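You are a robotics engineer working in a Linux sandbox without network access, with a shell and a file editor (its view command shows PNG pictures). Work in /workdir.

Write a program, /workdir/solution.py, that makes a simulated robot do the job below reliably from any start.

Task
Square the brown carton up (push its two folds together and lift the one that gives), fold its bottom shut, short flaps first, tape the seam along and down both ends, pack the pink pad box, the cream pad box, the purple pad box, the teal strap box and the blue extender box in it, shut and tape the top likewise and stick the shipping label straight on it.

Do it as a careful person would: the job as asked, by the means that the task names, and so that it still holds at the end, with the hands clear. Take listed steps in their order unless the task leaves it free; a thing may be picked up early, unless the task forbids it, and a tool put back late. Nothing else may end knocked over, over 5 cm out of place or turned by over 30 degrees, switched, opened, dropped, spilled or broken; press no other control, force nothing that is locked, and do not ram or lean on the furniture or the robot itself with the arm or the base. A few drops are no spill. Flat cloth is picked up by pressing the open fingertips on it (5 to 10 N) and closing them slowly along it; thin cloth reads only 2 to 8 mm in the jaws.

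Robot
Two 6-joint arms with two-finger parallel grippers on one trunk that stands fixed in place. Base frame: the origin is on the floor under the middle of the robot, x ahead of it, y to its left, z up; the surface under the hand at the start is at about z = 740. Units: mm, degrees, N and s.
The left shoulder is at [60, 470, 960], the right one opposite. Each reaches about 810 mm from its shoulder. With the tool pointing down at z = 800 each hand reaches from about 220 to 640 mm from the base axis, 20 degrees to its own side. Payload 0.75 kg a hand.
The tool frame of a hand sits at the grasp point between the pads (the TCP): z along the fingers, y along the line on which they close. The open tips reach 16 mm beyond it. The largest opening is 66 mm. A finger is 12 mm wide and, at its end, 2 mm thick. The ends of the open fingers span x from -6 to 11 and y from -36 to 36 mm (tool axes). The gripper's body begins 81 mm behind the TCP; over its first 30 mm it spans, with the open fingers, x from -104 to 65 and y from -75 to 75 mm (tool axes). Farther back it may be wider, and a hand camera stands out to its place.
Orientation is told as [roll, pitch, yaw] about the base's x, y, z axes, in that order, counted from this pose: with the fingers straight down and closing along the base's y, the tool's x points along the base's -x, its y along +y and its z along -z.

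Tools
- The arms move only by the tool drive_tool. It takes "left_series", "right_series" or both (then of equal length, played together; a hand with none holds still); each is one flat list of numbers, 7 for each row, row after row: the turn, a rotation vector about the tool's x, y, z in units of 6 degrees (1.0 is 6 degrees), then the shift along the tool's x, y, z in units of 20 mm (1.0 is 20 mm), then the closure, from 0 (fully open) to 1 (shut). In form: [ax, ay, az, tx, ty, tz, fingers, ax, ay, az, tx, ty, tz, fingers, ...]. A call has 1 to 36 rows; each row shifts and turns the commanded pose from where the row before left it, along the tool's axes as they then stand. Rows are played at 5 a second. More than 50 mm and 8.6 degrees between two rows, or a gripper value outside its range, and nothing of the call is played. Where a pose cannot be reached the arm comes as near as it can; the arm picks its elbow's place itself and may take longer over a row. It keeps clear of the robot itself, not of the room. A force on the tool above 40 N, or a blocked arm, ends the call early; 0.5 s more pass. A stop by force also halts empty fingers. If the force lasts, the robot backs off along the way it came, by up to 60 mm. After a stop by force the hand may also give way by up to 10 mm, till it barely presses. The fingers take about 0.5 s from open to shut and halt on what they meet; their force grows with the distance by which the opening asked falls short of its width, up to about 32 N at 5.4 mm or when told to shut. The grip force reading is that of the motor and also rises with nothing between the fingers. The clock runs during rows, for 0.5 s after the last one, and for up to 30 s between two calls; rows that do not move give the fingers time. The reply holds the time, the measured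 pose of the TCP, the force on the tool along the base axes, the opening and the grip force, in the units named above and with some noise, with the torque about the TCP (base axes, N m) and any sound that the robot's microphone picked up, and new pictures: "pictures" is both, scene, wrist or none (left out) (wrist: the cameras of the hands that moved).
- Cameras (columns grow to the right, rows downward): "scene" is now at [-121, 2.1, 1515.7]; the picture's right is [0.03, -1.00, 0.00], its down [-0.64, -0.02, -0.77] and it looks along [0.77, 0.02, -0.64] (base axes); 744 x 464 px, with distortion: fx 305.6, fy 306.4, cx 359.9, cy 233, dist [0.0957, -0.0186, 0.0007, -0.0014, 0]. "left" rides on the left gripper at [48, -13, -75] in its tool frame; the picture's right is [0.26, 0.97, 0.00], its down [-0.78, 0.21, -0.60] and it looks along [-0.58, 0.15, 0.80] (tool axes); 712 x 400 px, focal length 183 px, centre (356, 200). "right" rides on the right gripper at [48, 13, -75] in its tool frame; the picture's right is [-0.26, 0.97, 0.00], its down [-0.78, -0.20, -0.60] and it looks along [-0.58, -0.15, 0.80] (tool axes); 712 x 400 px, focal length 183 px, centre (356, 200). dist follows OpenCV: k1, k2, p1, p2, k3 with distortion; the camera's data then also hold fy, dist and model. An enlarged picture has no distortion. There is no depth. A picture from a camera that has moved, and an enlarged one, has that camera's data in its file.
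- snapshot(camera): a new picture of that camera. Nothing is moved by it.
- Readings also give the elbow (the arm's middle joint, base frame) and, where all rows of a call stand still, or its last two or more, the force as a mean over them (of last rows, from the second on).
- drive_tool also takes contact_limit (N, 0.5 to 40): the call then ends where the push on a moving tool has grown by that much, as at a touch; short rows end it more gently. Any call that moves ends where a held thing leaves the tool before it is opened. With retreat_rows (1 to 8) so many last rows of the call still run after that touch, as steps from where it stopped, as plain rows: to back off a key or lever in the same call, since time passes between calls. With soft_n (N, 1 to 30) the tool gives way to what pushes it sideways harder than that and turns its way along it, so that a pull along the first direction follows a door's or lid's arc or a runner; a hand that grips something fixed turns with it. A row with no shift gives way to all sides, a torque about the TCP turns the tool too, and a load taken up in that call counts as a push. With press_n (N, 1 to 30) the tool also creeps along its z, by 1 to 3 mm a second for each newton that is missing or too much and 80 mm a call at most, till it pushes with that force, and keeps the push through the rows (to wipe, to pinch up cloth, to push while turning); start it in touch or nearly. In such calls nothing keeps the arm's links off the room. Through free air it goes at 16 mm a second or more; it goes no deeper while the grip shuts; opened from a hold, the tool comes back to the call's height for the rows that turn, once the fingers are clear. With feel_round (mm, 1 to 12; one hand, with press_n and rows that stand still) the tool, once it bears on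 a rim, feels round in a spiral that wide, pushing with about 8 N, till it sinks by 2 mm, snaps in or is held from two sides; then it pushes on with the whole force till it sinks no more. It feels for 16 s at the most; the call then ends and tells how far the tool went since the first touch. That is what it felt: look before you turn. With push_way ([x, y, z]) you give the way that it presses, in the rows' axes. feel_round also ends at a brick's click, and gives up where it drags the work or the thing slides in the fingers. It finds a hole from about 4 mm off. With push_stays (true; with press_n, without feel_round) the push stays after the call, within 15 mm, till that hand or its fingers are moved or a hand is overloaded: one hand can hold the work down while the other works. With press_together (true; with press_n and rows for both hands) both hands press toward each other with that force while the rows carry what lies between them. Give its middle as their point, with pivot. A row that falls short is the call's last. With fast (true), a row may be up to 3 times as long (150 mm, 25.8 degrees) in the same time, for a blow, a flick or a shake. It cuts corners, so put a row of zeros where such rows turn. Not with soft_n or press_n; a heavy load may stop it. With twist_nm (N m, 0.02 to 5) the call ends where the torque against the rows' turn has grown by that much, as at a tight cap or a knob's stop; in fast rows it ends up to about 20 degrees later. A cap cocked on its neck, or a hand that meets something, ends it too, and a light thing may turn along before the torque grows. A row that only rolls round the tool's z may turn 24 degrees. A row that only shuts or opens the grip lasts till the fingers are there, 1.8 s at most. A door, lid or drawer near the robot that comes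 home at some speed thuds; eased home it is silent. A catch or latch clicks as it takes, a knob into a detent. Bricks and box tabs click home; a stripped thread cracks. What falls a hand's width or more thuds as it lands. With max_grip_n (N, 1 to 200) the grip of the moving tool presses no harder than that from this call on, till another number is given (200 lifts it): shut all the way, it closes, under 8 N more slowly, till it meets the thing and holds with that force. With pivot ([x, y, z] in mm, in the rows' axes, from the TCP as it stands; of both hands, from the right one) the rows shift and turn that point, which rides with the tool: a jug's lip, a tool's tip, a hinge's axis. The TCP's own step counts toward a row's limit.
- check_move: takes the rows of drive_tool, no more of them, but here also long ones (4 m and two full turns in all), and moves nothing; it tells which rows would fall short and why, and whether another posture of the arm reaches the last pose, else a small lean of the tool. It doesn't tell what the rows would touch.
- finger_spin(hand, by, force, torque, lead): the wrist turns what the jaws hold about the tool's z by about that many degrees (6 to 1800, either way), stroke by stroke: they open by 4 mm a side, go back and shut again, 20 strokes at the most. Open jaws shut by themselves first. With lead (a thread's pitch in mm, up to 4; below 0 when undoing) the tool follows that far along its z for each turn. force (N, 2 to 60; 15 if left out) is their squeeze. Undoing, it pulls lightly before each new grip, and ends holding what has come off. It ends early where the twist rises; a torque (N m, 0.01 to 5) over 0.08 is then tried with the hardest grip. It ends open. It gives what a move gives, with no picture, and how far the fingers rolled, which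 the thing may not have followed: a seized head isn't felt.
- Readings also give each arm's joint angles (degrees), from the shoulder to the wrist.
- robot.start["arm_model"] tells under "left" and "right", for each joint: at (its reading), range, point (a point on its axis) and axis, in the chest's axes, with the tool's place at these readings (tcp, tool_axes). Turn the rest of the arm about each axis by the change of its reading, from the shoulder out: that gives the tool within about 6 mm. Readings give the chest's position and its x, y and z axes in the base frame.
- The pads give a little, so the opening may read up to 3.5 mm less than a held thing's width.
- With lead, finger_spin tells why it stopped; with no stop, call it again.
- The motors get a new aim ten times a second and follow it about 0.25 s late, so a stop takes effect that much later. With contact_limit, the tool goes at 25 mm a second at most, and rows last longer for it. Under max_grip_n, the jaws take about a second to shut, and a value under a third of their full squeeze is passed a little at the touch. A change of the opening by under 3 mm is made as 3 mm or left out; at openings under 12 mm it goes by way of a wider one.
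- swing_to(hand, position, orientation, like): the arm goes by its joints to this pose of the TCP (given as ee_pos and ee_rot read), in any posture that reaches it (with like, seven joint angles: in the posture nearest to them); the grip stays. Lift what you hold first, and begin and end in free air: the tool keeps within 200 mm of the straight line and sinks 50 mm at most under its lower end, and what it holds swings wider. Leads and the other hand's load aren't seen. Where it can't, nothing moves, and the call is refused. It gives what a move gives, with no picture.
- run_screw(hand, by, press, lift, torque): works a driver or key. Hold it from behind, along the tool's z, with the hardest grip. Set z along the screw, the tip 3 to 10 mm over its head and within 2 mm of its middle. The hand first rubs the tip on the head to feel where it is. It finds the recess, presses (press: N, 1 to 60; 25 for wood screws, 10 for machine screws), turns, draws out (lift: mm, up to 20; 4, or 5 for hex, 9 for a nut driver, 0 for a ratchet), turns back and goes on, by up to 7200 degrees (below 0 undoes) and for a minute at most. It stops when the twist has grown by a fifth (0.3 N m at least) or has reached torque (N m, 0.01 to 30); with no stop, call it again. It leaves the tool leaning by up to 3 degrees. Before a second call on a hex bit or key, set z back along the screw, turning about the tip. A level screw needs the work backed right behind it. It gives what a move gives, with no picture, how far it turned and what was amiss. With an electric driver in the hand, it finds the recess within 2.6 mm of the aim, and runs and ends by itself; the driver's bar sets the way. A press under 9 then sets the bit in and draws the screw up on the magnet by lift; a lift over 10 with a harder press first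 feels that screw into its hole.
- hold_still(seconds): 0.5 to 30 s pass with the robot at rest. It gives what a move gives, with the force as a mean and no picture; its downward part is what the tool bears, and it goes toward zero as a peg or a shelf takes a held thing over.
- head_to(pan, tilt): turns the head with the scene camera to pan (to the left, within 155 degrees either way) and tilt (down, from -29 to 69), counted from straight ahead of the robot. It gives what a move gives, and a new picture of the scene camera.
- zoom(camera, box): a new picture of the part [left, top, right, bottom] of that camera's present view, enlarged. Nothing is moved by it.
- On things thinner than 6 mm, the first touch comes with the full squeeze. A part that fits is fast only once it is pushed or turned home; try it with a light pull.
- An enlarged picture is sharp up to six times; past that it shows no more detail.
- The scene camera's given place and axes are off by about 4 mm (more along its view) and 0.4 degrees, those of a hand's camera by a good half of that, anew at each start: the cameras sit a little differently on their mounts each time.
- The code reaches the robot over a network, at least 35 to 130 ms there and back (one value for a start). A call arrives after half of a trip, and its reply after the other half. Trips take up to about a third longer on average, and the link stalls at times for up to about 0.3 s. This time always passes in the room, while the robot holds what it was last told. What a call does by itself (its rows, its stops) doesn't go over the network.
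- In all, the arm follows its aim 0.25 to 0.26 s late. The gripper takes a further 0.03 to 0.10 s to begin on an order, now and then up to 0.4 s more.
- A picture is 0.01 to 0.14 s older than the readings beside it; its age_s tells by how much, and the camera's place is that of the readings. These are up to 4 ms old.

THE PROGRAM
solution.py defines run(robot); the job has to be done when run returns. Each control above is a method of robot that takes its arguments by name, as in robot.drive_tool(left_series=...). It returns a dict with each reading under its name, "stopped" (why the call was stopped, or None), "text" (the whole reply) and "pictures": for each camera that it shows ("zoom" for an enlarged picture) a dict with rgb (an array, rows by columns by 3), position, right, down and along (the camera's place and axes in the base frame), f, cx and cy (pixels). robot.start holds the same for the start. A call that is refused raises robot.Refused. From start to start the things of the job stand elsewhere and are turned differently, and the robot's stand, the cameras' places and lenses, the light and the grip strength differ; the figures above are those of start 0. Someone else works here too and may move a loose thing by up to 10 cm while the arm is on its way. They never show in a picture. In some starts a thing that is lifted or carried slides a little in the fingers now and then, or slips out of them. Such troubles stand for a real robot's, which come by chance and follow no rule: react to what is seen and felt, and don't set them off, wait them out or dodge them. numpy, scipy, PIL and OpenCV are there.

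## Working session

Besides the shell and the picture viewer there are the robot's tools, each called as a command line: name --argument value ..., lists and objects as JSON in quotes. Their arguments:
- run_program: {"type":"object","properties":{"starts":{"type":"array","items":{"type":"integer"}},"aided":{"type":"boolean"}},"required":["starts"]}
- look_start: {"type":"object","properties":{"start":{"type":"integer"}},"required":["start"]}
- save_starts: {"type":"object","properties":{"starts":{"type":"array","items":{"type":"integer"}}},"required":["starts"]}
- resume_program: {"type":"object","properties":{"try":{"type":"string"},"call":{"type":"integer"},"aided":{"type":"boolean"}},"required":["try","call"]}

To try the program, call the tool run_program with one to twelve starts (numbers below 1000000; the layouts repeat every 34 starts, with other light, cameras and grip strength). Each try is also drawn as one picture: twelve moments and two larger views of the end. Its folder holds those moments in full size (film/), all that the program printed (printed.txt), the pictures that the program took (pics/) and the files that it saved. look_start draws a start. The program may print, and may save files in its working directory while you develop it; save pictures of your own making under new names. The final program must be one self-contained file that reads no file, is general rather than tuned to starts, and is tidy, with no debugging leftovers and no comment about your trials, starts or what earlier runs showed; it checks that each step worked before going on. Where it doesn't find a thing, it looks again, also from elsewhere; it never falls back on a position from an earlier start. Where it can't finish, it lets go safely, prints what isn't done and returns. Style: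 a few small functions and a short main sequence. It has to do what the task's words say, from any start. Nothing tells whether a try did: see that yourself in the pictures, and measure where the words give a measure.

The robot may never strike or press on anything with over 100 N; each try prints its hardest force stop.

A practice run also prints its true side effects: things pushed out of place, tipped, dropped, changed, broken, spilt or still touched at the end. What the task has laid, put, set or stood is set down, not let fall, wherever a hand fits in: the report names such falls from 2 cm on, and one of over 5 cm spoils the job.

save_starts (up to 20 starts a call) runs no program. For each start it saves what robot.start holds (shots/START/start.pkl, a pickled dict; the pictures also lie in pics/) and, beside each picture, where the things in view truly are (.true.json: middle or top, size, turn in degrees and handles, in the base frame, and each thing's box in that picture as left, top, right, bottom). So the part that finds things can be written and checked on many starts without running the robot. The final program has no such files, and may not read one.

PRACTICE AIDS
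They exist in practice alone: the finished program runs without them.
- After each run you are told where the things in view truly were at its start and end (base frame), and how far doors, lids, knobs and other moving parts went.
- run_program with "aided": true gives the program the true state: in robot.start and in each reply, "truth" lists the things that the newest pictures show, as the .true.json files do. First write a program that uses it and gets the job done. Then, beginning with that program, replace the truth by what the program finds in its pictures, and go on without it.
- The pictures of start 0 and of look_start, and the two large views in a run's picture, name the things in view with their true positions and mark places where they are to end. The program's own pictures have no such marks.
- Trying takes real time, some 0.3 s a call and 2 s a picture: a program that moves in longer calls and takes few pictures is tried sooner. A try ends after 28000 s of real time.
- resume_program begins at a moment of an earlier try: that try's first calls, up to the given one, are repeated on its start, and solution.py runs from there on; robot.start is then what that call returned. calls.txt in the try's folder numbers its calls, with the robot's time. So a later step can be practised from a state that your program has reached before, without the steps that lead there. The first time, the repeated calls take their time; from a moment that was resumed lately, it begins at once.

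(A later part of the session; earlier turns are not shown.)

```bash
cd /workdir && wc -l dev/*.py && cat dev/core.py
```

```text
   11 dev/build.py
   33 dev/clear.py
  424 dev/core.py
   10 dev/crop.py
   90 dev/dbg.py
    5 dev/e30.py
    8 dev/ed.py
    7 dev/kpl.py
   12 dev/mont.py
   32 dev/off.py
  302 dev/plan.py
  574 dev/steps.py
  336 dev/vision.py
   14 dev/x1.py
    3 dev/x2.py
   12 dev/x3.py
   16 dev/x4.py
    5 dev/x5.py
    1 dev/x6.py
 1895 total
"""Erect a carton, tape its bottom, pack it, tape its top and label it.

Lengths are in mm, angles in degrees. A pose is (position, rotation matrix) in the base frame.
"""
from contextlib import suppress

import cv2
import numpy as np
from scipy.spatial.transform import Rotation

HANDS = ("left", "right")
X, Y, Z = np.eye(3)
TABLE, FREE_AIR = 740.0, 1090.0
DOWN = np.diag([-1.0, 1.0, -1.0])
SHOULDER = {"left": np.array([60.0, 470.0, 960.0]), "right": np.array([60.0, -470.0, 960.0])}
MIRROR = {"left": np.array([-1, 1, 1, -1, 1, -1]), "right": np.ones(6)}
JOINT_RANGE = np.array([[-175, -104, 2, -175, -105, -175], [175, 70, 178, 175, 126, 175]])
STIFFNESS = np.array([160, 210, 250, 70, 70, 10])  # of the joints, N m per radian
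OPEN, SHUT = 0.0, 1.0


class Failed(Exception):
    """A step of the job could not be done."""


class Refused(Failed):
    """The robot would not make a move."""


# ---------------------------------------------------------------- geometry

def vec(*values):
    return np.array(values, float)


def norm(v):
    return float(np.linalg.norm(v))


def unit(v):
    return np.asarray(v, float) / norm(v)


def sin(deg):
    return np.sin(np.radians(deg))


def cos(deg):
    return np.cos(np.radians(deg))


def wrap(deg, period=360):
    return (deg + period / 2) % period - period / 2


def heading(v):
    return float(np.degrees(np.arctan2(v[1], v[0])))


def spin(rotvec):
    return cv2.Rodrigues(np.radians(np.asarray(rotvec, float)))[0]


def turn(axis, deg):
    return spin(unit(axis) * deg)


def rotvec(R):
    return Rotation.from_matrix(R).as_rotvec(degrees=True)


def opening(mm):
    return 1 - mm / 66


def aim(z, y):
    """Tool axes with the fingers along z, closing as nearly as possible along y."""
    z = unit(z)
    y = unit(y - np.dot(y, z) * z)
    return np.column_stack([np.cross(y, z), y, z])


def between(a, b, share):
    return a[0] + (b[0] - a[0]) * share, a[1] @ spin(rotvec(a[1].T @ b[1]) * share)


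def forward(hand, q):
    R = turn(Z, q[0]) @ turn(Y, q[1])
    elbow = SHOULDER[hand] + R @ vec(60, 0, 300)
    R = R @ turn(Y, q[2])
    wrist = elbow + 300 * R[:, 2]
    R = R @ turn(Z, q[3]) @ turn(Y, q[4]) @ turn(Z, q[5])
    return wrist + 200 * R[:, 2], R


def inverse(hand, p, R, flipped=False):
    """Joint angles for a pose; out of reach, those of the stretched arm."""
    w = p - 200 * R[:, 2] - SHOULDER[hand]
    upper, fore = np.hypot(60, 300), 300.0
    d = min(norm(w), upper + fore - 0.01)
    lean = np.degrees(np.arctan2(np.hypot(w[0], w[1]), w[2]))
    shoulder = lean - np.degrees(np.arccos((upper**2 + d**2 - fore**2) / (2 * upper * d)) + np.arctan2(60, 300))
    forearm = lean + np.degrees(np.arccos((fore**2 + d**2 - upper**2) / (2 * fore * d)))
    M = (turn(Z, heading(w)) @ turn(Y, forearm)).T @ R
    roll, pitch, twist = heading(M[:, 2]), np.degrees(np.arccos(np.clip(M[2, 2], -1, 1))), heading([-M[2, 0], M[2, 1]])
    if flipped:
        roll, pitch, twist = wrap(roll + 180), -pitch, wrap(twist + 180)
    return vec(heading(w), shoulder, forearm - shoulder, roll, pitch, twist)


def slack(hand, p, R, flipped=False):
    """Degrees left to the nearest joint limit, to the stretched elbow or to the straight wrist."""
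    q = inverse(hand, p, R, flipped)
    return min((q - JOINT_RANGE[0]).min(), (JOINT_RANGE[1] - q).min(), q[2] - 20, abs(q[4]) - 5)


def ease(hand, way, flipped):
    """The least slack along straight lines through some poses."""
    poses = [between(a, b, k / 6) for a, b in zip(way, way[1:]) for k in range(6)] + [way[-1][:2]]
    jump = np.abs(np.diff([inverse(hand, *pose, flipped) for pose in poses], axis=0)).max(initial=0)
    return min(slack(hand, *pose, flipped) for pose in poses) - max(0, jump - 60)


def comfort(hand, poses):
    """The least slack over some poses, in the posture that suits them best."""
    return max(min(slack(hand, *pose[:2], flipped) for pose in poses) for flipped in (False, True))


def rising(hand, pose, flipped):
    """Poses from this one up into the free air: straight up if the arm can do that, else with the wrist held still."""
    path = [(pose[0] + up * Z, pose[1]) for up in np.arange(0, max(1, FREE_AIR + 35 - pose[0][2]), 35)]
    if ease(hand, [path[0], path[-1]], flipped) > 8:
        return path
    q, path = inverse(hand, *pose[:2], flipped), path[:1]
    while path[-1][0][2] < FREE_AIR and len(path) < 16:
        p = path[-1][0]
        slopes = np.column_stack([forward(hand, q + d)[0] - p for d in np.eye(6)[:3]])
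        out = (p - SHOULDER[hand]) * vec(1, 1, 0)
        drift = np.clip(35 - norm(out) / 10, -16, 16) * np.interp(p[2], [900, 1100], [0.25, 1])
        step = np.linalg.solve(slopes, 32 * Z + drift * unit(out))
        q[:3] += step / max(1, np.abs(step).max() / 7)
        path.append(forward(hand, q))
    return path


# ---------------------------------------------------------------- the robot

class Arm:
    """One arm: its calibration, its last reading and the pose that it is told to hold."""

    def __init__(self, hand):
        self.hand = hand
        self.errors = np.zeros(15)  # joint zeros, place of the base, turn and shift of the camera
        self.closure, self.sense, self.source = OPEN, np.zeros(6), None

    def update(self, reply):
        get = lambda name: np.array(reply[f"{self.hand}_{name}"], float)
        self.read = get("ee_pos"), Rotation.from_euler("xyz", get("ee_rot"), degrees=True).as_matrix() @ DOWN
        self.joints = np.delete(get("joint angles"), 2) * MIRROR[self.hand]
        self.force, self.width = get("force"), float(get("gripper_width"))
        self.flipped = self.joints[4] < 0

    def corrected(self, read, joints, errors):
        (p0, R0), (p1, R1) = forward(self.hand, joints), forward(self.hand, joints + errors[:6])
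        return read[0] + p1 - p0 + errors[6:9], R1 @ R0.T @ read[1]

    @property
    def pose(self):
        return self.corrected(self.read, self.joints, self.errors)

    def rest(self):
        """Takes the measured pose as the commanded one, as the robot does after a stop."""
        self.told, self.goal, self.aimed, self.trim, self.load = self.read, self.pose, self.joints, np.zeros(6), 0

    @property
    def miss(self):
        """The shift and the turn that would take the tool to its goal."""
        return np.r_[self.goal[0] - self.pose[0], rotvec(self.goal[1] @ self.pose[1].T)]

    def order(self, p, R, flipped):
        """What to ask for, against zero errors, sag and friction, so that the tool truly gets to (p, R)."""
        q = inverse(self.hand, p + self.trim[:3] - self.errors[6:9], spin(self.trim[3:]) @ R, flipped) - self.errors[:6]
        q = np.clip(q, *(JOINT_RANGE + [[2, 2, 14, 2, 1.5, 2], [-2] * 6]))
        heights = np.array([at[2] + vec(-100, 16) * axes[2, 2] for at, axes in (forward(self.hand, q + d) for d in np.eye(7, 6))])
        to_mass, to_tips = (heights[6] - heights[:6]).T / np.radians(1000)
        q += np.degrees(self.load * to_tips / STIFFNESS)
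        self.sense = np.clip(self.sense + (q - self.aimed) / 0.15, -1, 1)
        self.goal, self.aimed = (p, R), q
        sag = vec(0, 3, 0, 3.3, 3.3, 0) * to_mass + vec(0, -0.2, 0.5, 0, 0, 0)
        friction = vec(0.2, 0.35 + 1.25 * abs(to_mass[1]), 0.45, 0.18, 0.2, 0.2)
        return forward(self.hand, q - sag + friction * self.sense)


class Rig:
    """Moves the arms to true poses in the base frame and takes calibrated pictures."""

    def __init__(self, robot):
        self.robot = robot
        self.arms = {hand: Arm(hand) for hand in HANDS}
        self.left, self.right = self.arms.values()
        self.scene_errors = np.zeros(6)
        self.white, self.places, self.attempt = {}, {}, 0
        self.scene = self.edge = self.gun_home = None
        for arm in self.arms.values():
            arm.update(robot.start)
            arm.rest()

    def call(self, name, **args):
        try:
            reply = getattr(self.robot, name)(**args)
        except self.robot.Refused as refusal:
            raise Refused(str(refusal)) from None
        if "left_ee_pos" in reply:
            for arm in self.arms.values():
                arm.update(reply)
        return reply

    def drive(self, arms, name, **args):
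        """Makes a call that moves these arms, and fails if they did not get through it. Returns the sounds heard."""
        try:
            reply = self.call(name, **args)
            if reply["stopped"] or "out of reach" in reply["text"]:
                raise Failed(f"a move was cut short: {reply['stopped'] or 'out of reach'}")
        except Failed:
            for arm in arms:
                arm.rest()
            raise
        return [word for line in reply["text"].splitlines() if line.startswith("heard:") for word in line.replace(",", " ").split()[1:]]

    def swing(self, arm, p, R, flips=(False,)):
        """Takes the arm by its joints to a pose, in the nearest of these postures, arching over the lower of the two ends."""
        start = arm.joints
        end = min((inverse(arm.hand, p, R, flipped) for flipped in flips), key=lambda q: norm(q - start))
        legs = int(np.abs(end - start).max() // (65 if start[4] * end[4] > 0 else 35)) + 1
        shares, done, floor = np.linspace(0, 1, legs + 1)[1:].tolist(), 0.0, min(arm.pose[0][2], p[2])
        arm.trim = np.zeros(6)
        while shares:
            q = start + (end - start) * shares[0]
            while shares[0] < 1 and forward(arm.hand, q)[0][2] < floor and q[1] > JOINT_RANGE[0, 1] + 10:
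                q[1] -= 3
            arm.told = arm.order(*forward(arm.hand, q), q[4] < 0)
            like = np.insert(q * MIRROR[arm.hand], 2, 0)
            angles = Rotation.from_matrix(arm.told[1] @ DOWN).as_euler("xyz", degrees=True)
            try:
                self.drive([arm], "swing_to", hand=arm.hand, position=arm.told[0].tolist(), orientation=angles.tolist(), like=like.tolist())
                done = shares.pop(0)
            except Refused:
                if (shares[0] - done) * legs < 0.2:
                    raise
                shares.insert(0, (done + shares[0]) / 2)

    def play(self, paths, **options):
        """Plays one pose a row for each arm in paths. Returns the sounds heard."""
        count, heard = max(map(len, paths.values())), []
        for first in range(0, count, 36):
            series = {}
            for arm, path in paths.items():
                rows = series[f"{arm.hand}_series"] = []
                for i in range(first, min(count, first + 36)):
                    p, R, *closure = path[min(i, len(path) - 1)]
                    arm.closure = closure[0] if closure else arm.closure
                    p, R = arm.order(p, R, arm.flipped)
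                    shift, twist = arm.told[1].T @ (p - arm.told[0]), rotvec(arm.told[1].T @ R)
                    shift, twist = shift / max(1, norm(shift) / 49.5), twist / max(1, norm(twist) / 8.5)
                    arm.told = arm.told[0] + arm.told[1] @ shift, arm.told[1] @ spin(twist)
                    rows += [*(twist / 6).tolist(), *(shift / 20).tolist(), float(arm.closure)]
            heard += self.drive(paths, "drive_tool", **series, **options)
        return heard

    def move(self, ways, step=40, **options):
        """Takes each arm along straight lines through its list of poses, all in time with each other."""
        paths = {arm: [arm.goal] for arm in ways}
        for leg in range(max(map(len, ways.values()))):
            ends = {arm: way[min(leg, len(way) - 1)] for arm, way in ways.items()}
            starts = {arm: path[-1] for arm, path in paths.items()}
            rows = max(max(norm(ends[a][0] - starts[a][0]) / step, norm(rotvec(starts[a][1].T @ ends[a][1])) / 7.5) for a in ways)
            rows = max(1, int(np.ceil(rows)))
            for arm, end in ends.items():
                paths[arm] += [(*between(starts[arm], end, (i + 1) / rows), *end[2:]) for i in range(rows)]
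        return self.play({arm: path[1:] for arm, path in paths.items()}, **options)

    def go(self, arm, *way, **options):
        return self.move({arm: way}, **options)

    def shift(self, arm, by, **options):
        return self.go(arm, (arm.goal[0] + by, arm.goal[1]), **options)

    def leave(self, *arms):
        """Lifts the arms into the free air."""
        paths = {arm: rising(arm.hand, arm.goal, arm.flipped)[1:] for arm in arms if arm.goal[0][2] < FREE_AIR}
        if paths:
            self.play(paths)

    def enter(self, ways):
        """Brings each arm from above to the first of its poses, in the posture that suits them all."""
        self.leave(*ways)
        paths = {}
        for arm, way in ways.items():
            flipped = ease(arm.hand, way, True) > ease(arm.hand, way, False)
            paths[arm] = [(*pose, *way[0][2:]) for pose in rising(arm.hand, way[0], flipped)[::-1]]
            self.swing(arm, *paths[arm][0][:2], [flipped])
        return self.play(paths)

    def settle(self, *arms, within=1.5, tries=3, ways=1):
        """Trims the command till the soft joints have truly brought each tool to its goal, in these ways of the six."""
        for _ in range(tries):
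            off = [arm for arm in arms if norm(arm.miss * ways) > within]
            if not off:
                break
            for arm in off:
                arm.trim = np.clip(arm.trim + 0.8 * arm.miss * ways, -20, 20)
            self.play({arm: [arm.goal] * 2 for arm in off})

    def press_in(self, poses, depths, lag):
        """Takes arms through poses(depth), depth by depth, till they trail by lag in all or meet a firm push. Returns that depth."""
        for depth in depths:
            self.move({arm: [pose] for arm, pose in poses(depth).items()}, step=5)
            ways = {arm: unit(pose[0] - arm.goal[0]) for arm, pose in poses(depth + 1).items()}
            note(f"   press {depth}", [(round(arm.miss[:3] @ way), round(norm(arm.force))) for arm, way in ways.items()])
            if sum(arm.miss[:3] @ way for arm, way in ways.items()) > lag or max(norm(arm.force) for arm in ways) > 31:
                break
        return depth

    def bear(self, arm, load):
        """Presses the fingertips straight down with so many newtons, by bending each soft joint as far as that takes."""
        for arm.load in np.linspace(arm.load, load, 3)[1:]:
            self.play({arm: [arm.goal] * 2})

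    def grip(self, arm, closure, **options):
        self.play({arm: [(*arm.goal, closure)] * 3}, **options)
        return arm.width

    def take(self, arm, source, force=200):
        """Grips a thing that can be set down again at the pose source."""
        arm.source = source
        self.grip(arm, SHUT, max_grip_n=force)

    def release(self, arm, width):
        arm.source = None
        self.grip(arm, opening(width), max_grip_n=200)

    def look_ahead(self):
        self.scene = View(self, "scene", self.call("head_to", pan=0, tilt=45)["pictures"]["scene"])

    def snap(self, camera):
        return View(self, camera, self.call("snapshot", camera=camera)["pictures"][camera])

    def zoom(self, points, view=None, margin=0.12):
        """An enlarged picture of the part of a camera's view that holds these points."""
        view = view or self.scene
        pixels, size = view.project(points), np.array(view.rgb.shape[1::-1])
        middle, span = (pixels.max(0) + pixels.min(0)) / 2, np.ptp(pixels, axis=0)
        half = size / 2 * np.clip((span / size).max() * (1 + 2 * margin), 1 / 6, 0.9)
        middle = np.clip(middle, half, size - half)
        box = [int(round(c)) for c in (*(middle - half), *(middle + half))]
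        return View(self, view.camera, self.call("zoom", camera=view.camera, box=box)["pictures"]["zoom"])


# ---------------------------------------------------------------- pictures

class View:
    """A picture, with its colours balanced and its camera put where it truly is."""

    def __init__(self, rig, camera, picture):
        self.camera, self.rgb = camera, picture["rgb"]
        self.focal = vec(picture["f"], picture.get("fy", picture["f"]))
        self.centre = vec(picture["cx"], picture["cy"]) - 0.5
        self.dist = np.array(picture.get("dist", np.zeros(5)), float)
        axes = np.column_stack([picture["right"], picture["down"], picture["along"]])
        self.given = np.array(picture["position"], float), Rotation.from_matrix(axes).as_matrix()
        self.arm = rig.arms.get(camera)
        if self.arm:
            self.read, self.joints = self.arm.read, self.arm.joints
        self.place(self.arm.errors if self.arm else rig.scene_errors)
        if camera not in rig.white:
            rig.white[camera] = white_of(self.rgb)
        self.colour = cv2.GaussianBlur(self.rgb.astype(np.float32), (0, 0), 0.8) / rig.white[camera]

    def place(self, errors):
        p, R = self.given
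        if self.arm:
            self.tool = self.arm.corrected(self.read, self.joints, errors)
            carry = self.tool[1] @ self.read[1].T
            p, R = self.tool[0] + carry @ (p - self.read[0]), carry @ R
        self.eye, self.axes = p + R @ errors[-3:], R @ spin(errors[-6:-3])

    def project(self, points):
        local = (np.reshape(points, (-1, 3)) - self.eye) @ self.axes
        xy = local[:, :2] / np.maximum(local[:, 2:], 1.0)
        r2 = np.minimum((xy**2).sum(1, keepdims=True), 3.0)
        return self.centre + self.focal * xy * (1 + self.dist[0] * r2 + self.dist[1] * r2**2)

    def onto(self, pixels, z):
        """The points at height z that these pixels show."""
        xy = seen = (np.reshape(pixels, (-1, 2)) - self.centre) / self.focal
        for _ in range(6):
            r2 = (xy**2).sum(1, keepdims=True)
            xy = seen / (1 + self.dist[0] * r2 + self.dist[1] * r2**2)
        rays = np.c_[xy, np.ones(len(xy))] @ self.axes.T
        return self.eye + rays * (z - self.eye[2]) / np.minimum(rays[:, 2:], -1e-3)

    def sample(self, image, pixels):
        """Values of an image at these pixels; not a number outside it."""
        maps = np.reshape(pixels, (-1, np.shape(pixels)[-2], 2)).astype(np.float32)
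        values = cv2.remap(image, maps[..., 0], maps[..., 1], cv2.INTER_LINEAR, borderValue=(np.nan,) * 3)
        return values.reshape(np.shape(pixels)[:-1] + image.shape[2:])


def white_of(rgb):
    """The camera's colour cast, from the grey room that fills most of a wide picture."""
    pixels = cv2.blur(rgb.astype(np.float32), (5, 5)).reshape(-1, 3) + 1
    pixels = pixels[(pixels.mean(1) > np.percentile(pixels.mean(1), 50)) & (pixels.max(1) < 250)]
    tint = np.log(pixels / pixels[:, 1:2])
    grey = np.median(tint, axis=0)
    for reach in (0.2, 0.1, 0.05):
        near = np.abs(tint - grey).max(1) < reach
        grey = np.median(tint[near], axis=0) if near.any() else grey
    return (np.exp(grey) * np.median(pixels[near, 1] if near.any() else pixels[:, 1])).astype(np.float32)


def tints(colour):
    """Brightness, red against blue, and green against both."""
    r, g, b = np.moveaxis(np.log(np.maximum(colour, 0) + 0.02), -1, 0)
    return colour.max(-1), r - b, g - (r + b) / 2
```

```bash
cd /workdir && cat dev/vision.py
```

```text
TINTS = {"grey": (0, 0), "card": (0.55, 0.06), "tape": (1.3, 0.15), "red": (1.1, -0.5), "board": (-0.13, 0.12),
         "pink": (0.18, -0.17), "cream": (0.13, 0.03), "purple": (-0.16, -0.24), "teal": (-0.47, 0.19), "blue": (-0.6, -0.04)}


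class Target:
    """How a kind of thing stands out in a picture: where it is, where it may be hidden, and a signal for its edges."""

    def __init__(self, view, kind):
        self.view = view
        light, warm, green = tints(view.colour)
        names = np.array(list(TINTS))[np.argmin([(warm - w)**2 + 3 * (green - g)**2 for w, g in TINTS.values()], axis=0)]
        pale = np.isin(names, ("grey", "cream"))
        hidden = (light < 0.2) | np.isin(names, list(GOODS) if kind == "board" else [])
        if kind == "white":
            mask, signal, hidden = pale & (light > 0.7), view.colour[..., 2], hidden & False
        else:
            mask = np.isin(names, [kind, {"card": "tape", "red": "pink"}.get(kind, kind)])
            signal = np.mean(view.colour, -1) * (np.dstack([warm, green]) @ (unit(TINTS[kind] * vec(1, 3))))
            if kind == "cream":
                lit = (pale & (light > 0.85)).astype(np.float32)
                glare = pale & (light * cv2.blur(lit, (240, 240)) > 1.07 * cv2.blur(light * lit, (240, 240)))
                mask, signal = mask | glare, np.where(glare, 0.15, signal)
        self.layers = np.dstack([mask & ~hidden, hidden, signal]).astype(np.float32)


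def search(target, solids, guess, radius, turns):
    """The place within radius of the guess, at one of these turns, whose outline best covers the thing. With a score up to 1."""
    view, level = target.view, TABLE + np.vstack(solids)[:, 2].mean()
    size = np.linalg.norm(np.vstack(solids), axis=1).max() * 1.3 + 30
    cell = max(2.5, size / 45, radius / 90)
    half, small = int((radius + size) / cell), int(size / cell)
    grid = np.stack(np.meshgrid(*[np.arange(-half, half + 1) * cell] * 2), -1)
    points = np.dstack([grid + guess[:2], np.full(grid.shape[:2], level)])
    mask, hidden, _ = np.moveaxis(view.sample(target.layers, view.project(points).reshape(grid.shape)), -1, 0)
    seen = np.nan_to_num(2 * mask + hidden - 1)
    best = -1.0, guess
    for yaw in guess[2] + np.array(turns):
        cover = np.zeros((2 * small + 1,) * 2, np.float32)
        for solid in placed(solids, *guess[:2], yaw):
            shadow = view.eye[:2] + (solid - view.eye)[:, :2] * (level - view.eye[2]) / (solid[:, 2:] - view.eye[2])
            cv2.fillConvexPoly(cover, cv2.convexHull(np.round((shadow - guess[:2]) / cell + small).astype(np.int32)), 1)
        ring = cv2.dilate(cover, np.ones((7, 7), np.uint8)) - cover
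        score = cv2.filter2D(seen, -1, cover / cover.sum() - ring / max(ring.sum(), 1)) / 2 - (np.linalg.norm(grid, axis=-1) > radius)
        at = np.unravel_index(score.argmax(), score.shape)
        if score[at] > best[0]:
            best = score[at], vec(*(guess[:2] + grid[at]), yaw)
    return best[1], best[0]


def outline(view, solids, spacing=7):
    """Points on the outline of some convex solids, as blends of two corners, with outward normals."""
    corners, first = np.vstack(solids), np.cumsum([0] + [len(s) for s in solids])
    pixels = np.clip(view.project(corners), -3000, 3000)
    cover = np.zeros(view.rgb.shape[:2], np.uint8)
    rows = []
    for a, b in zip(first, first[1:]):
        hull = a + cv2.convexHull(pixels[a:b].astype(np.float32), returnPoints=False)[:, 0]
        cv2.fillConvexPoly(cover, np.round(pixels[hull] * 16).astype(np.int32), 1, shift=4)
        for i, j in zip(hull, np.roll(hull, -1)):
            side = pixels[j] - pixels[i]
            count = int(min(norm(side), 1500) / spacing)
            rows += [(i, j, (k + 0.5) / count, side[1] / norm(side), -side[0] / norm(side)) for k in range(count)]
    rows = np.reshape(rows, (-1, 5))
    blend = np.zeros((len(rows), len(corners)))
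    blend[np.arange(len(rows)), rows[:, 0].astype(int)] = 1 - rows[:, 2]
    blend[np.arange(len(rows)), rows[:, 1].astype(int)] = rows[:, 2]
    if not len(rows):
        return blend, rows[:, 3:]
    beyond = view.project(blend @ corners)[:, None] + rows[:, None, 3:] * vec(2, 5)[:, None]
    free = view.sample(cover.astype(np.float32), beyond).max(1) < 0.5
    return blend[free], rows[free, 3:]


def find_edges(target, solids, reach):
    """Matches the solids' outline with the thing's edges in the picture, within reach pixels."""
    blend, normals = outline(target.view, solids)
    if not len(blend):
        return blend, normals, normals, 0
    pixels = target.view.project(blend @ np.vstack(solids))
    steps = np.arange(-reach - 4, reach + 4.1, 0.5)
    mask, hidden, signal = np.moveaxis(target.view.sample(target.layers, pixels[:, None] + normals[:, None] * steps[:, None]), -1, 0)
    fall = np.nan_to_num(signal[:, 6:-10] - signal[:, 10:-6])
    plain = (mask[:, :-16] > 0.5) & (mask[:, 16:] < 0.5) & (hidden[:, 16:] < 0.5)
    score = np.where(plain, fall, 0) / (1 + (steps[8:-8] / reach) ** 2)
    best = score[:, 1:-1].argmax(1) + 1
    a, b, c = (fall[np.arange(len(best)), best + k] for k in (-1, 0, 1))
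    offset = steps[8 + best] + 0.25 * np.clip((a - c) / np.minimum(a - 2 * b + c, -1e-6), -2, 2)
    good = score.max(1) > 0.02
    in_sight = good | (hidden[:, len(steps) // 2 + 8] < 0.5)
    return blend[good], normals[good], (pixels + normals * offset[:, None])[good], in_sight.sum()


def fit(targets, shape, start, spread, reaches=(25, 12, 6, 4), prepare=None, expected=None):
    """Adjusts the parameters of shape (a list of convex solids) till its outline lies on the edges seen.

    spread tells how far each may be from what is expected. Returns them, and the share of the
    outline in sight that then matches, for each picture.
    """
    values, spread = np.array(start, float), np.array(spread, float)
    expected = values.copy() if expected is None else expected

    def misses(values):
        if prepare:
            prepare(values)
        corners = np.vstack(shape(values))
        return [((t.view.project(blend @ corners) - seen) * normals).sum(1) for t, (blend, normals, seen, _) in zip(targets, edges)]

    for reach in reaches:
        if prepare:
            prepare(values)
        edges = [find_edges(t, shape(values), reach) for t in targets]
        for _ in range(3):
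            miss = np.concatenate(misses(values))
            slopes = np.column_stack([(np.concatenate(misses(values + d)) - miss) * 100 for d in np.diag(spread / 100)])
            scale = reach / 5
            weight = 0.3 / (scale**2 + miss**2)
            values += spread * np.linalg.solve((slopes.T * weight) @ slopes + np.eye(len(values)),
                                               -(slopes.T * weight) @ miss - (values - expected) / spread)
    return values, [(np.abs(m) < 2.5).sum() / max(e[3], 12) for m, e in zip(misses(values), edges)]


# ---------------------------------------------------------------- the things

LONG, WIDE, DEEP, FLAP = 123.5, 88.5, 50.5, 86.5  # the carton's outer half sizes, and a flap's length
UNDER = {"bottom": FLAP, "top": 3.5}  # how high its walls are off the table with this side up
GOODS = {"pink": (105, 52, 38), "cream": (105, 52, 38), "purple": (105, 52, 38), "teal": (75, 45, 32), "blue": (75, 45, 32)}
BOARD, LABEL = (350, 170, 8), (114, 76, 1)
GUN_LEVEL, LABEL_LEVEL = 29.0, 74.0  # above the table


def moved(solids, p, R=np.eye(3)):
    return [solid @ R.T + p for solid in solids]


def placed(solids, x, y, yaw, z=TABLE):
    return moved(solids, vec(x, y, z), turn(Z, yaw))


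def frame(place, z=TABLE):
    return vec(*place[:2], z), turn(Z, place[2])


def block(xs, ys, zs):
    return np.array([(x, y, z) for x in xs for y in ys for z in zs], float)


def cuboid(length, width, height, foot=0.0):
    return [block((-length / 2, length / 2), (-width / 2, width / 2), (foot, foot + height))]


def gun_parts():
    """The tape gun's red core and handle, from the middle of its roll, with x along the handle to the nose."""
    core = np.array([(36 * cos(a), 36 * sin(a), 26) for a in range(0, 360, 15)])
    return [core, np.vstack([block((-187, -59), (-37, -17), (-15, 13)), block((-189, -57), (-34.5, -19.5), (-17, 15))])]


def flat_carton():
    """The upper faces of the flat carton. x runs from fold to fold, the raised one ahead."""
    def sheet(x0, x1, half, z0, z1):
        return np.array([(x, y, z) for x, z in ((x0, z0), (x1, z1)) for y in (-half, half)], float)
    return [sheet(-206, -35, 47, 7.5, 13.5), sheet(-202.5, -38, 133.5, 7.5, 13.5), sheet(-35, 206, 51, 13.5, 13.5),
            sheet(-32, 202.5, 137, 13.5, 13.5), sheet(-202.5, 32, 137, 3.5, 3.5), sheet(38, 202.5, 133.5, 3.5, 9.5)]


def carton(under, over):
    """The squared carton on the table, from below the middle of its walls, with flaps that stand out by so much below and above."""
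    def ring(inset, low, high):
        return np.vstack([block((inset - 120, 120 - inset), (-WIDE, WIDE), (low, high)),
                          block((-LONG, LONG), (inset - 85, 85 - inset), (low + 4, high - 4))])
    return [ring(0, under, under + 2 * DEEP), ring(3.5, 0, under + 2 * DEEP + over)]


def long_flaps(under, *angles):
    """The near long flap, and the far one, turned in by these angles."""
    hinge, flap = vec(0, 3.5 - WIDE, under + 2 * DEEP), block((3.5 - LONG, LONG - 3.5), (-3.5, 0), (0, FLAP))
    return [(flap @ turn(X, angle) + hinge) * vec(1, side, 1) for angle, side in zip(angles, (1, -1))]


def lying_carton(angle=90.0, far=FLAP):
    """The carton as a tube on its side, with its end walls raised by angle."""
    def laid(x, y, z):
        inner = np.clip(y, -85, 85)
        return x + inner * cos(angle), z - FLAP - DEEP, 3.5 + (inner + 85) * sin(angle) + y - inner
    return [np.column_stack(laid(*solid.T)) for solid in carton(FLAP, far)]


SURE = 1.1  # how well a shape has to fit a picture
SHAPES = {  # how each thing is seen
    "flat carton": ("card", flat_carton()),
    "lying carton": ("card", lying_carton()),
    "lying taped carton": ("card", lying_carton(far=3.5)),
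    **{f"carton with its {side} {state}": ("card", solids) for side, under in UNDER.items() for state, solids in (
        ("open", carton(under, FLAP)), ("ajar", carton(under, 3.5) + long_flaps(under, 22)),
        ("loose", carton(under, 3.5) + long_flaps(under, 51, 51)), ("shut", carton(under, 3.5)))},
    "tape gun": ("red", moved(gun_parts(), GUN_LEVEL * Z)),
    "goods board": ("board", cuboid(*BOARD)),
    "label": ("white", cuboid(*LABEL, LABEL_LEVEL)),
    "stuck label": ("white", cuboid(*LABEL, UNDER["top"] + 2 * DEEP + 1)),
    **{name: (name, cuboid(*size, 4)) for name, size in GOODS.items()}}


def locate(view, name, guess, radius, turns=40, solids=None):
    """The place (x, y, heading) within radius of a guess where a thing best fits one picture, and how well: up to 2."""
    target, solids = Target(view, SHAPES[name][0]), solids or SHAPES[name][1]
    place, score = search(target, solids, guess, radius, np.arange(-turns, turns + 1, 8))
    place, score = search(target, solids, place, 25, np.arange(-6, 7, 2))
    scale = view.focal[0] / norm(view.eye - frame(place)[0])
    fits = [fit([target], lambda v: placed(solids, *v), start, [8, 8, 5], np.ceil(scale * vec(10, 5, 2) + 2)) for start in (place, guess)]
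    place, (match,) = max(fits, key=lambda found: found[1])
    note(f"  locate {name} {view.camera} {place} score {score:.2f} match {match:.2f}")
    return place, score + match * (score > 0.4)


def surroundings(name, guess, radius):
    corners = np.vstack(placed(SHAPES[name][1], *guess))
    return np.vstack([corners + radius * way for way in (X, -X, Y, -Y)])


def find(rig, name, guess=None, radius=110, turns=40, free=HANDS):
    """Finds a thing with the scene camera; failing that, farther afield with the free hands parked, then with their cameras."""
    guess = np.array(rig.places[name] if guess is None else guess, float)

    def views():
        yield rig.zoom(surroundings(name, guess, radius), margin=0), radius, turns
        park(rig, *free)
        yield rig.zoom(surroundings(name, guess, radius + 80), margin=0), radius + 80, min(88, turns + 24)
        for arm in map(rig.arms.get, free):
            for pose in [pose for pose in survey_poses(arm, frame(guess, TABLE + 120)[0]) if slack(arm.hand, *pose) > 10][:2]:
                rig.swing(arm, *pose)
                view = rig.snap(arm.hand)
                park(rig, arm.hand)
                yield view, radius + 40, turns

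    for view, *scope in views():
        place, quality = locate(view, name, guess, *scope)
        if quality > SURE:
            rig.places[name] = place
            return place
    raise Failed(f"the {name} was not found")


def recognise(rig, names, guess, radius=110):
    """Which of these shapes the carton has now."""
    park(rig, *HANDS)
    view = rig.zoom(np.vstack([surroundings(name, guess, radius) for name in names]), margin=0)
    found = {name: locate(view, name, guess, radius) for name in names}
    name = max(found, key=lambda name: found[name][1])
    if found[name][1] > SURE:
        rig.places["carton"] = found[name][0]
    return name


def find_opened(rig, guess):
    """The place of the carton that lies on its side, and the angle to which its end walls have risen."""
    target = Target(rig.zoom(np.vstack(placed(cuboid(620, 400, 180), *guess)), margin=0), "card")
    trials = [(*search(target, lying_carton(angle), guess, 160, range(-20, 21, 10)), angle) for angle in (2, 15, 30, 50, 70, 90, 110)]
    place, score, angle = max(trials, key=lambda trial: trial[1])
    values, (match,) = fit([target], lambda v: placed(lying_carton(v[3]), *v[:3]), [*place, angle], [15, 15, 6, 12], (25, 15, 8, 4))
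    note(f"  opened {values} score {score:.2f} match {match:.2f} | {state(rig)}")
    if score + match < 0.9:
        raise Failed("the carton was not found")
    return values[:3], values[3]


def table_edge(view):
    """The x at which the bright table begins."""
    xs = np.arange(130, 380, 4)
    light = view.sample(tints(view.colour)[0], view.project(block(xs, range(-450, 300, 10), (TABLE,))).reshape(len(xs), -1, 2))
    return xs[np.cumsum(np.nansum(np.sign(light - 0.62), axis=1)).argmin()] + 2.0


def apart(a, b):
    """How far the ends of a thing have moved between two places."""
    return norm((a - b)[:2]) + 1.5 * abs(wrap(a[2] - b[2]))


# ---------------------------------------------------------------- calibration

def park(rig, *hands):
    rig.leave(*map(rig.arms.get, hands))
    for arm in map(rig.arms.get, hands):
        side = np.sign(SHOULDER[arm.hand][1])
        if norm(arm.pose[0] - vec(220, 400 * side, 1100)) > 15:
            rig.swing(arm, vec(220, 400 * side, 1100), turn(Z, -20 * side) @ DOWN)


def survey_poses(arm, middle):
    """Four unlike postures from which a hand's camera sees a place."""
    out = (middle - SHOULDER[arm.hand]) * vec(1, 1, 0)
    ahead, side = unit(out), np.cross(Z, unit(out))
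    for back, aside, height, twist in ((30, 0, 270, 0), (50, 120, 240, 50), (140, 0, 340, 0), (50, -110, 240, -50)):
        p = middle - (back + 0.85 * max(0, norm(out) - 560)) * ahead + aside * side + height * Z
        yield p, aim(middle - p, side) @ turn(Z, twist) @ turn(Y, 10)


def calibrate(rig):
    """Finds the joints' zero errors and the cameras' mounting errors from many views of the flat carton."""
    park(rig, *HANDS)
    rig.look_ahead()
    place = find(rig, "flat carton", (440, -150, -90), 230)
    targets = [Target(rig.zoom(np.vstack(placed(flat_carton(), *place))), "card")]
    for arm in rig.arms.values():
        for pose in survey_poses(arm, frame(place)[0]):
            rig.swing(arm, *pose)
            targets.append(Target(rig.snap(arm.hand), "card"))
        park(rig, arm.hand)
    if apart(place, find(rig, "flat carton")) > 8:
        raise Failed("the flat carton has been moved")
    parts = {"scene": slice(3, 9), "left": slice(9, 24), "right": slice(24, 39)}

    def prepare(values):
        for t in targets:
            t.view.place(values[parts[t.view.camera]])

    arm_spread = [2, 0.5, 0.5, 3, 2, 3, 2.5, 2.5, 1.5, 0.25, 0.25, 0.25, 2, 2, 2]
    values, match = fit(targets, lambda v: placed(flat_carton(), *v[:3]), [*place] + [0] * 36,
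                        [20, 20, 3, 0.4, 0.4, 0.4, 4, 4, 6] + 2 * arm_spread, (45, 30, 20, 12, 6, 4, 3), prepare)
    note(f"  calibrate {np.round(match, 2).tolist()} {values}")
    if np.mean(match) < 0.6:
        raise Failed("the cameras' pictures do not agree")
    rig.scene_errors, rig.left.errors, rig.right.errors = (values[part] for part in parts.values())
    for arm in rig.arms.values():
        arm.goal = arm.pose


def survey(rig):
    """Finds all the things of the job."""
    rig.edge = table_edge(rig.snap("scene"))
    x, y, _ = find(rig, "flat carton")
    board = find(rig, "goods board", (x, y + 360, 0), 170)
    for name in GOODS:
        find(rig, name, board, 190, 88)
    find(rig, "tape gun", (x + 40, y - 300, 0), 190, 48)
    find(rig, "label", (x + 220, y - 130, 0), 160, 48)
```

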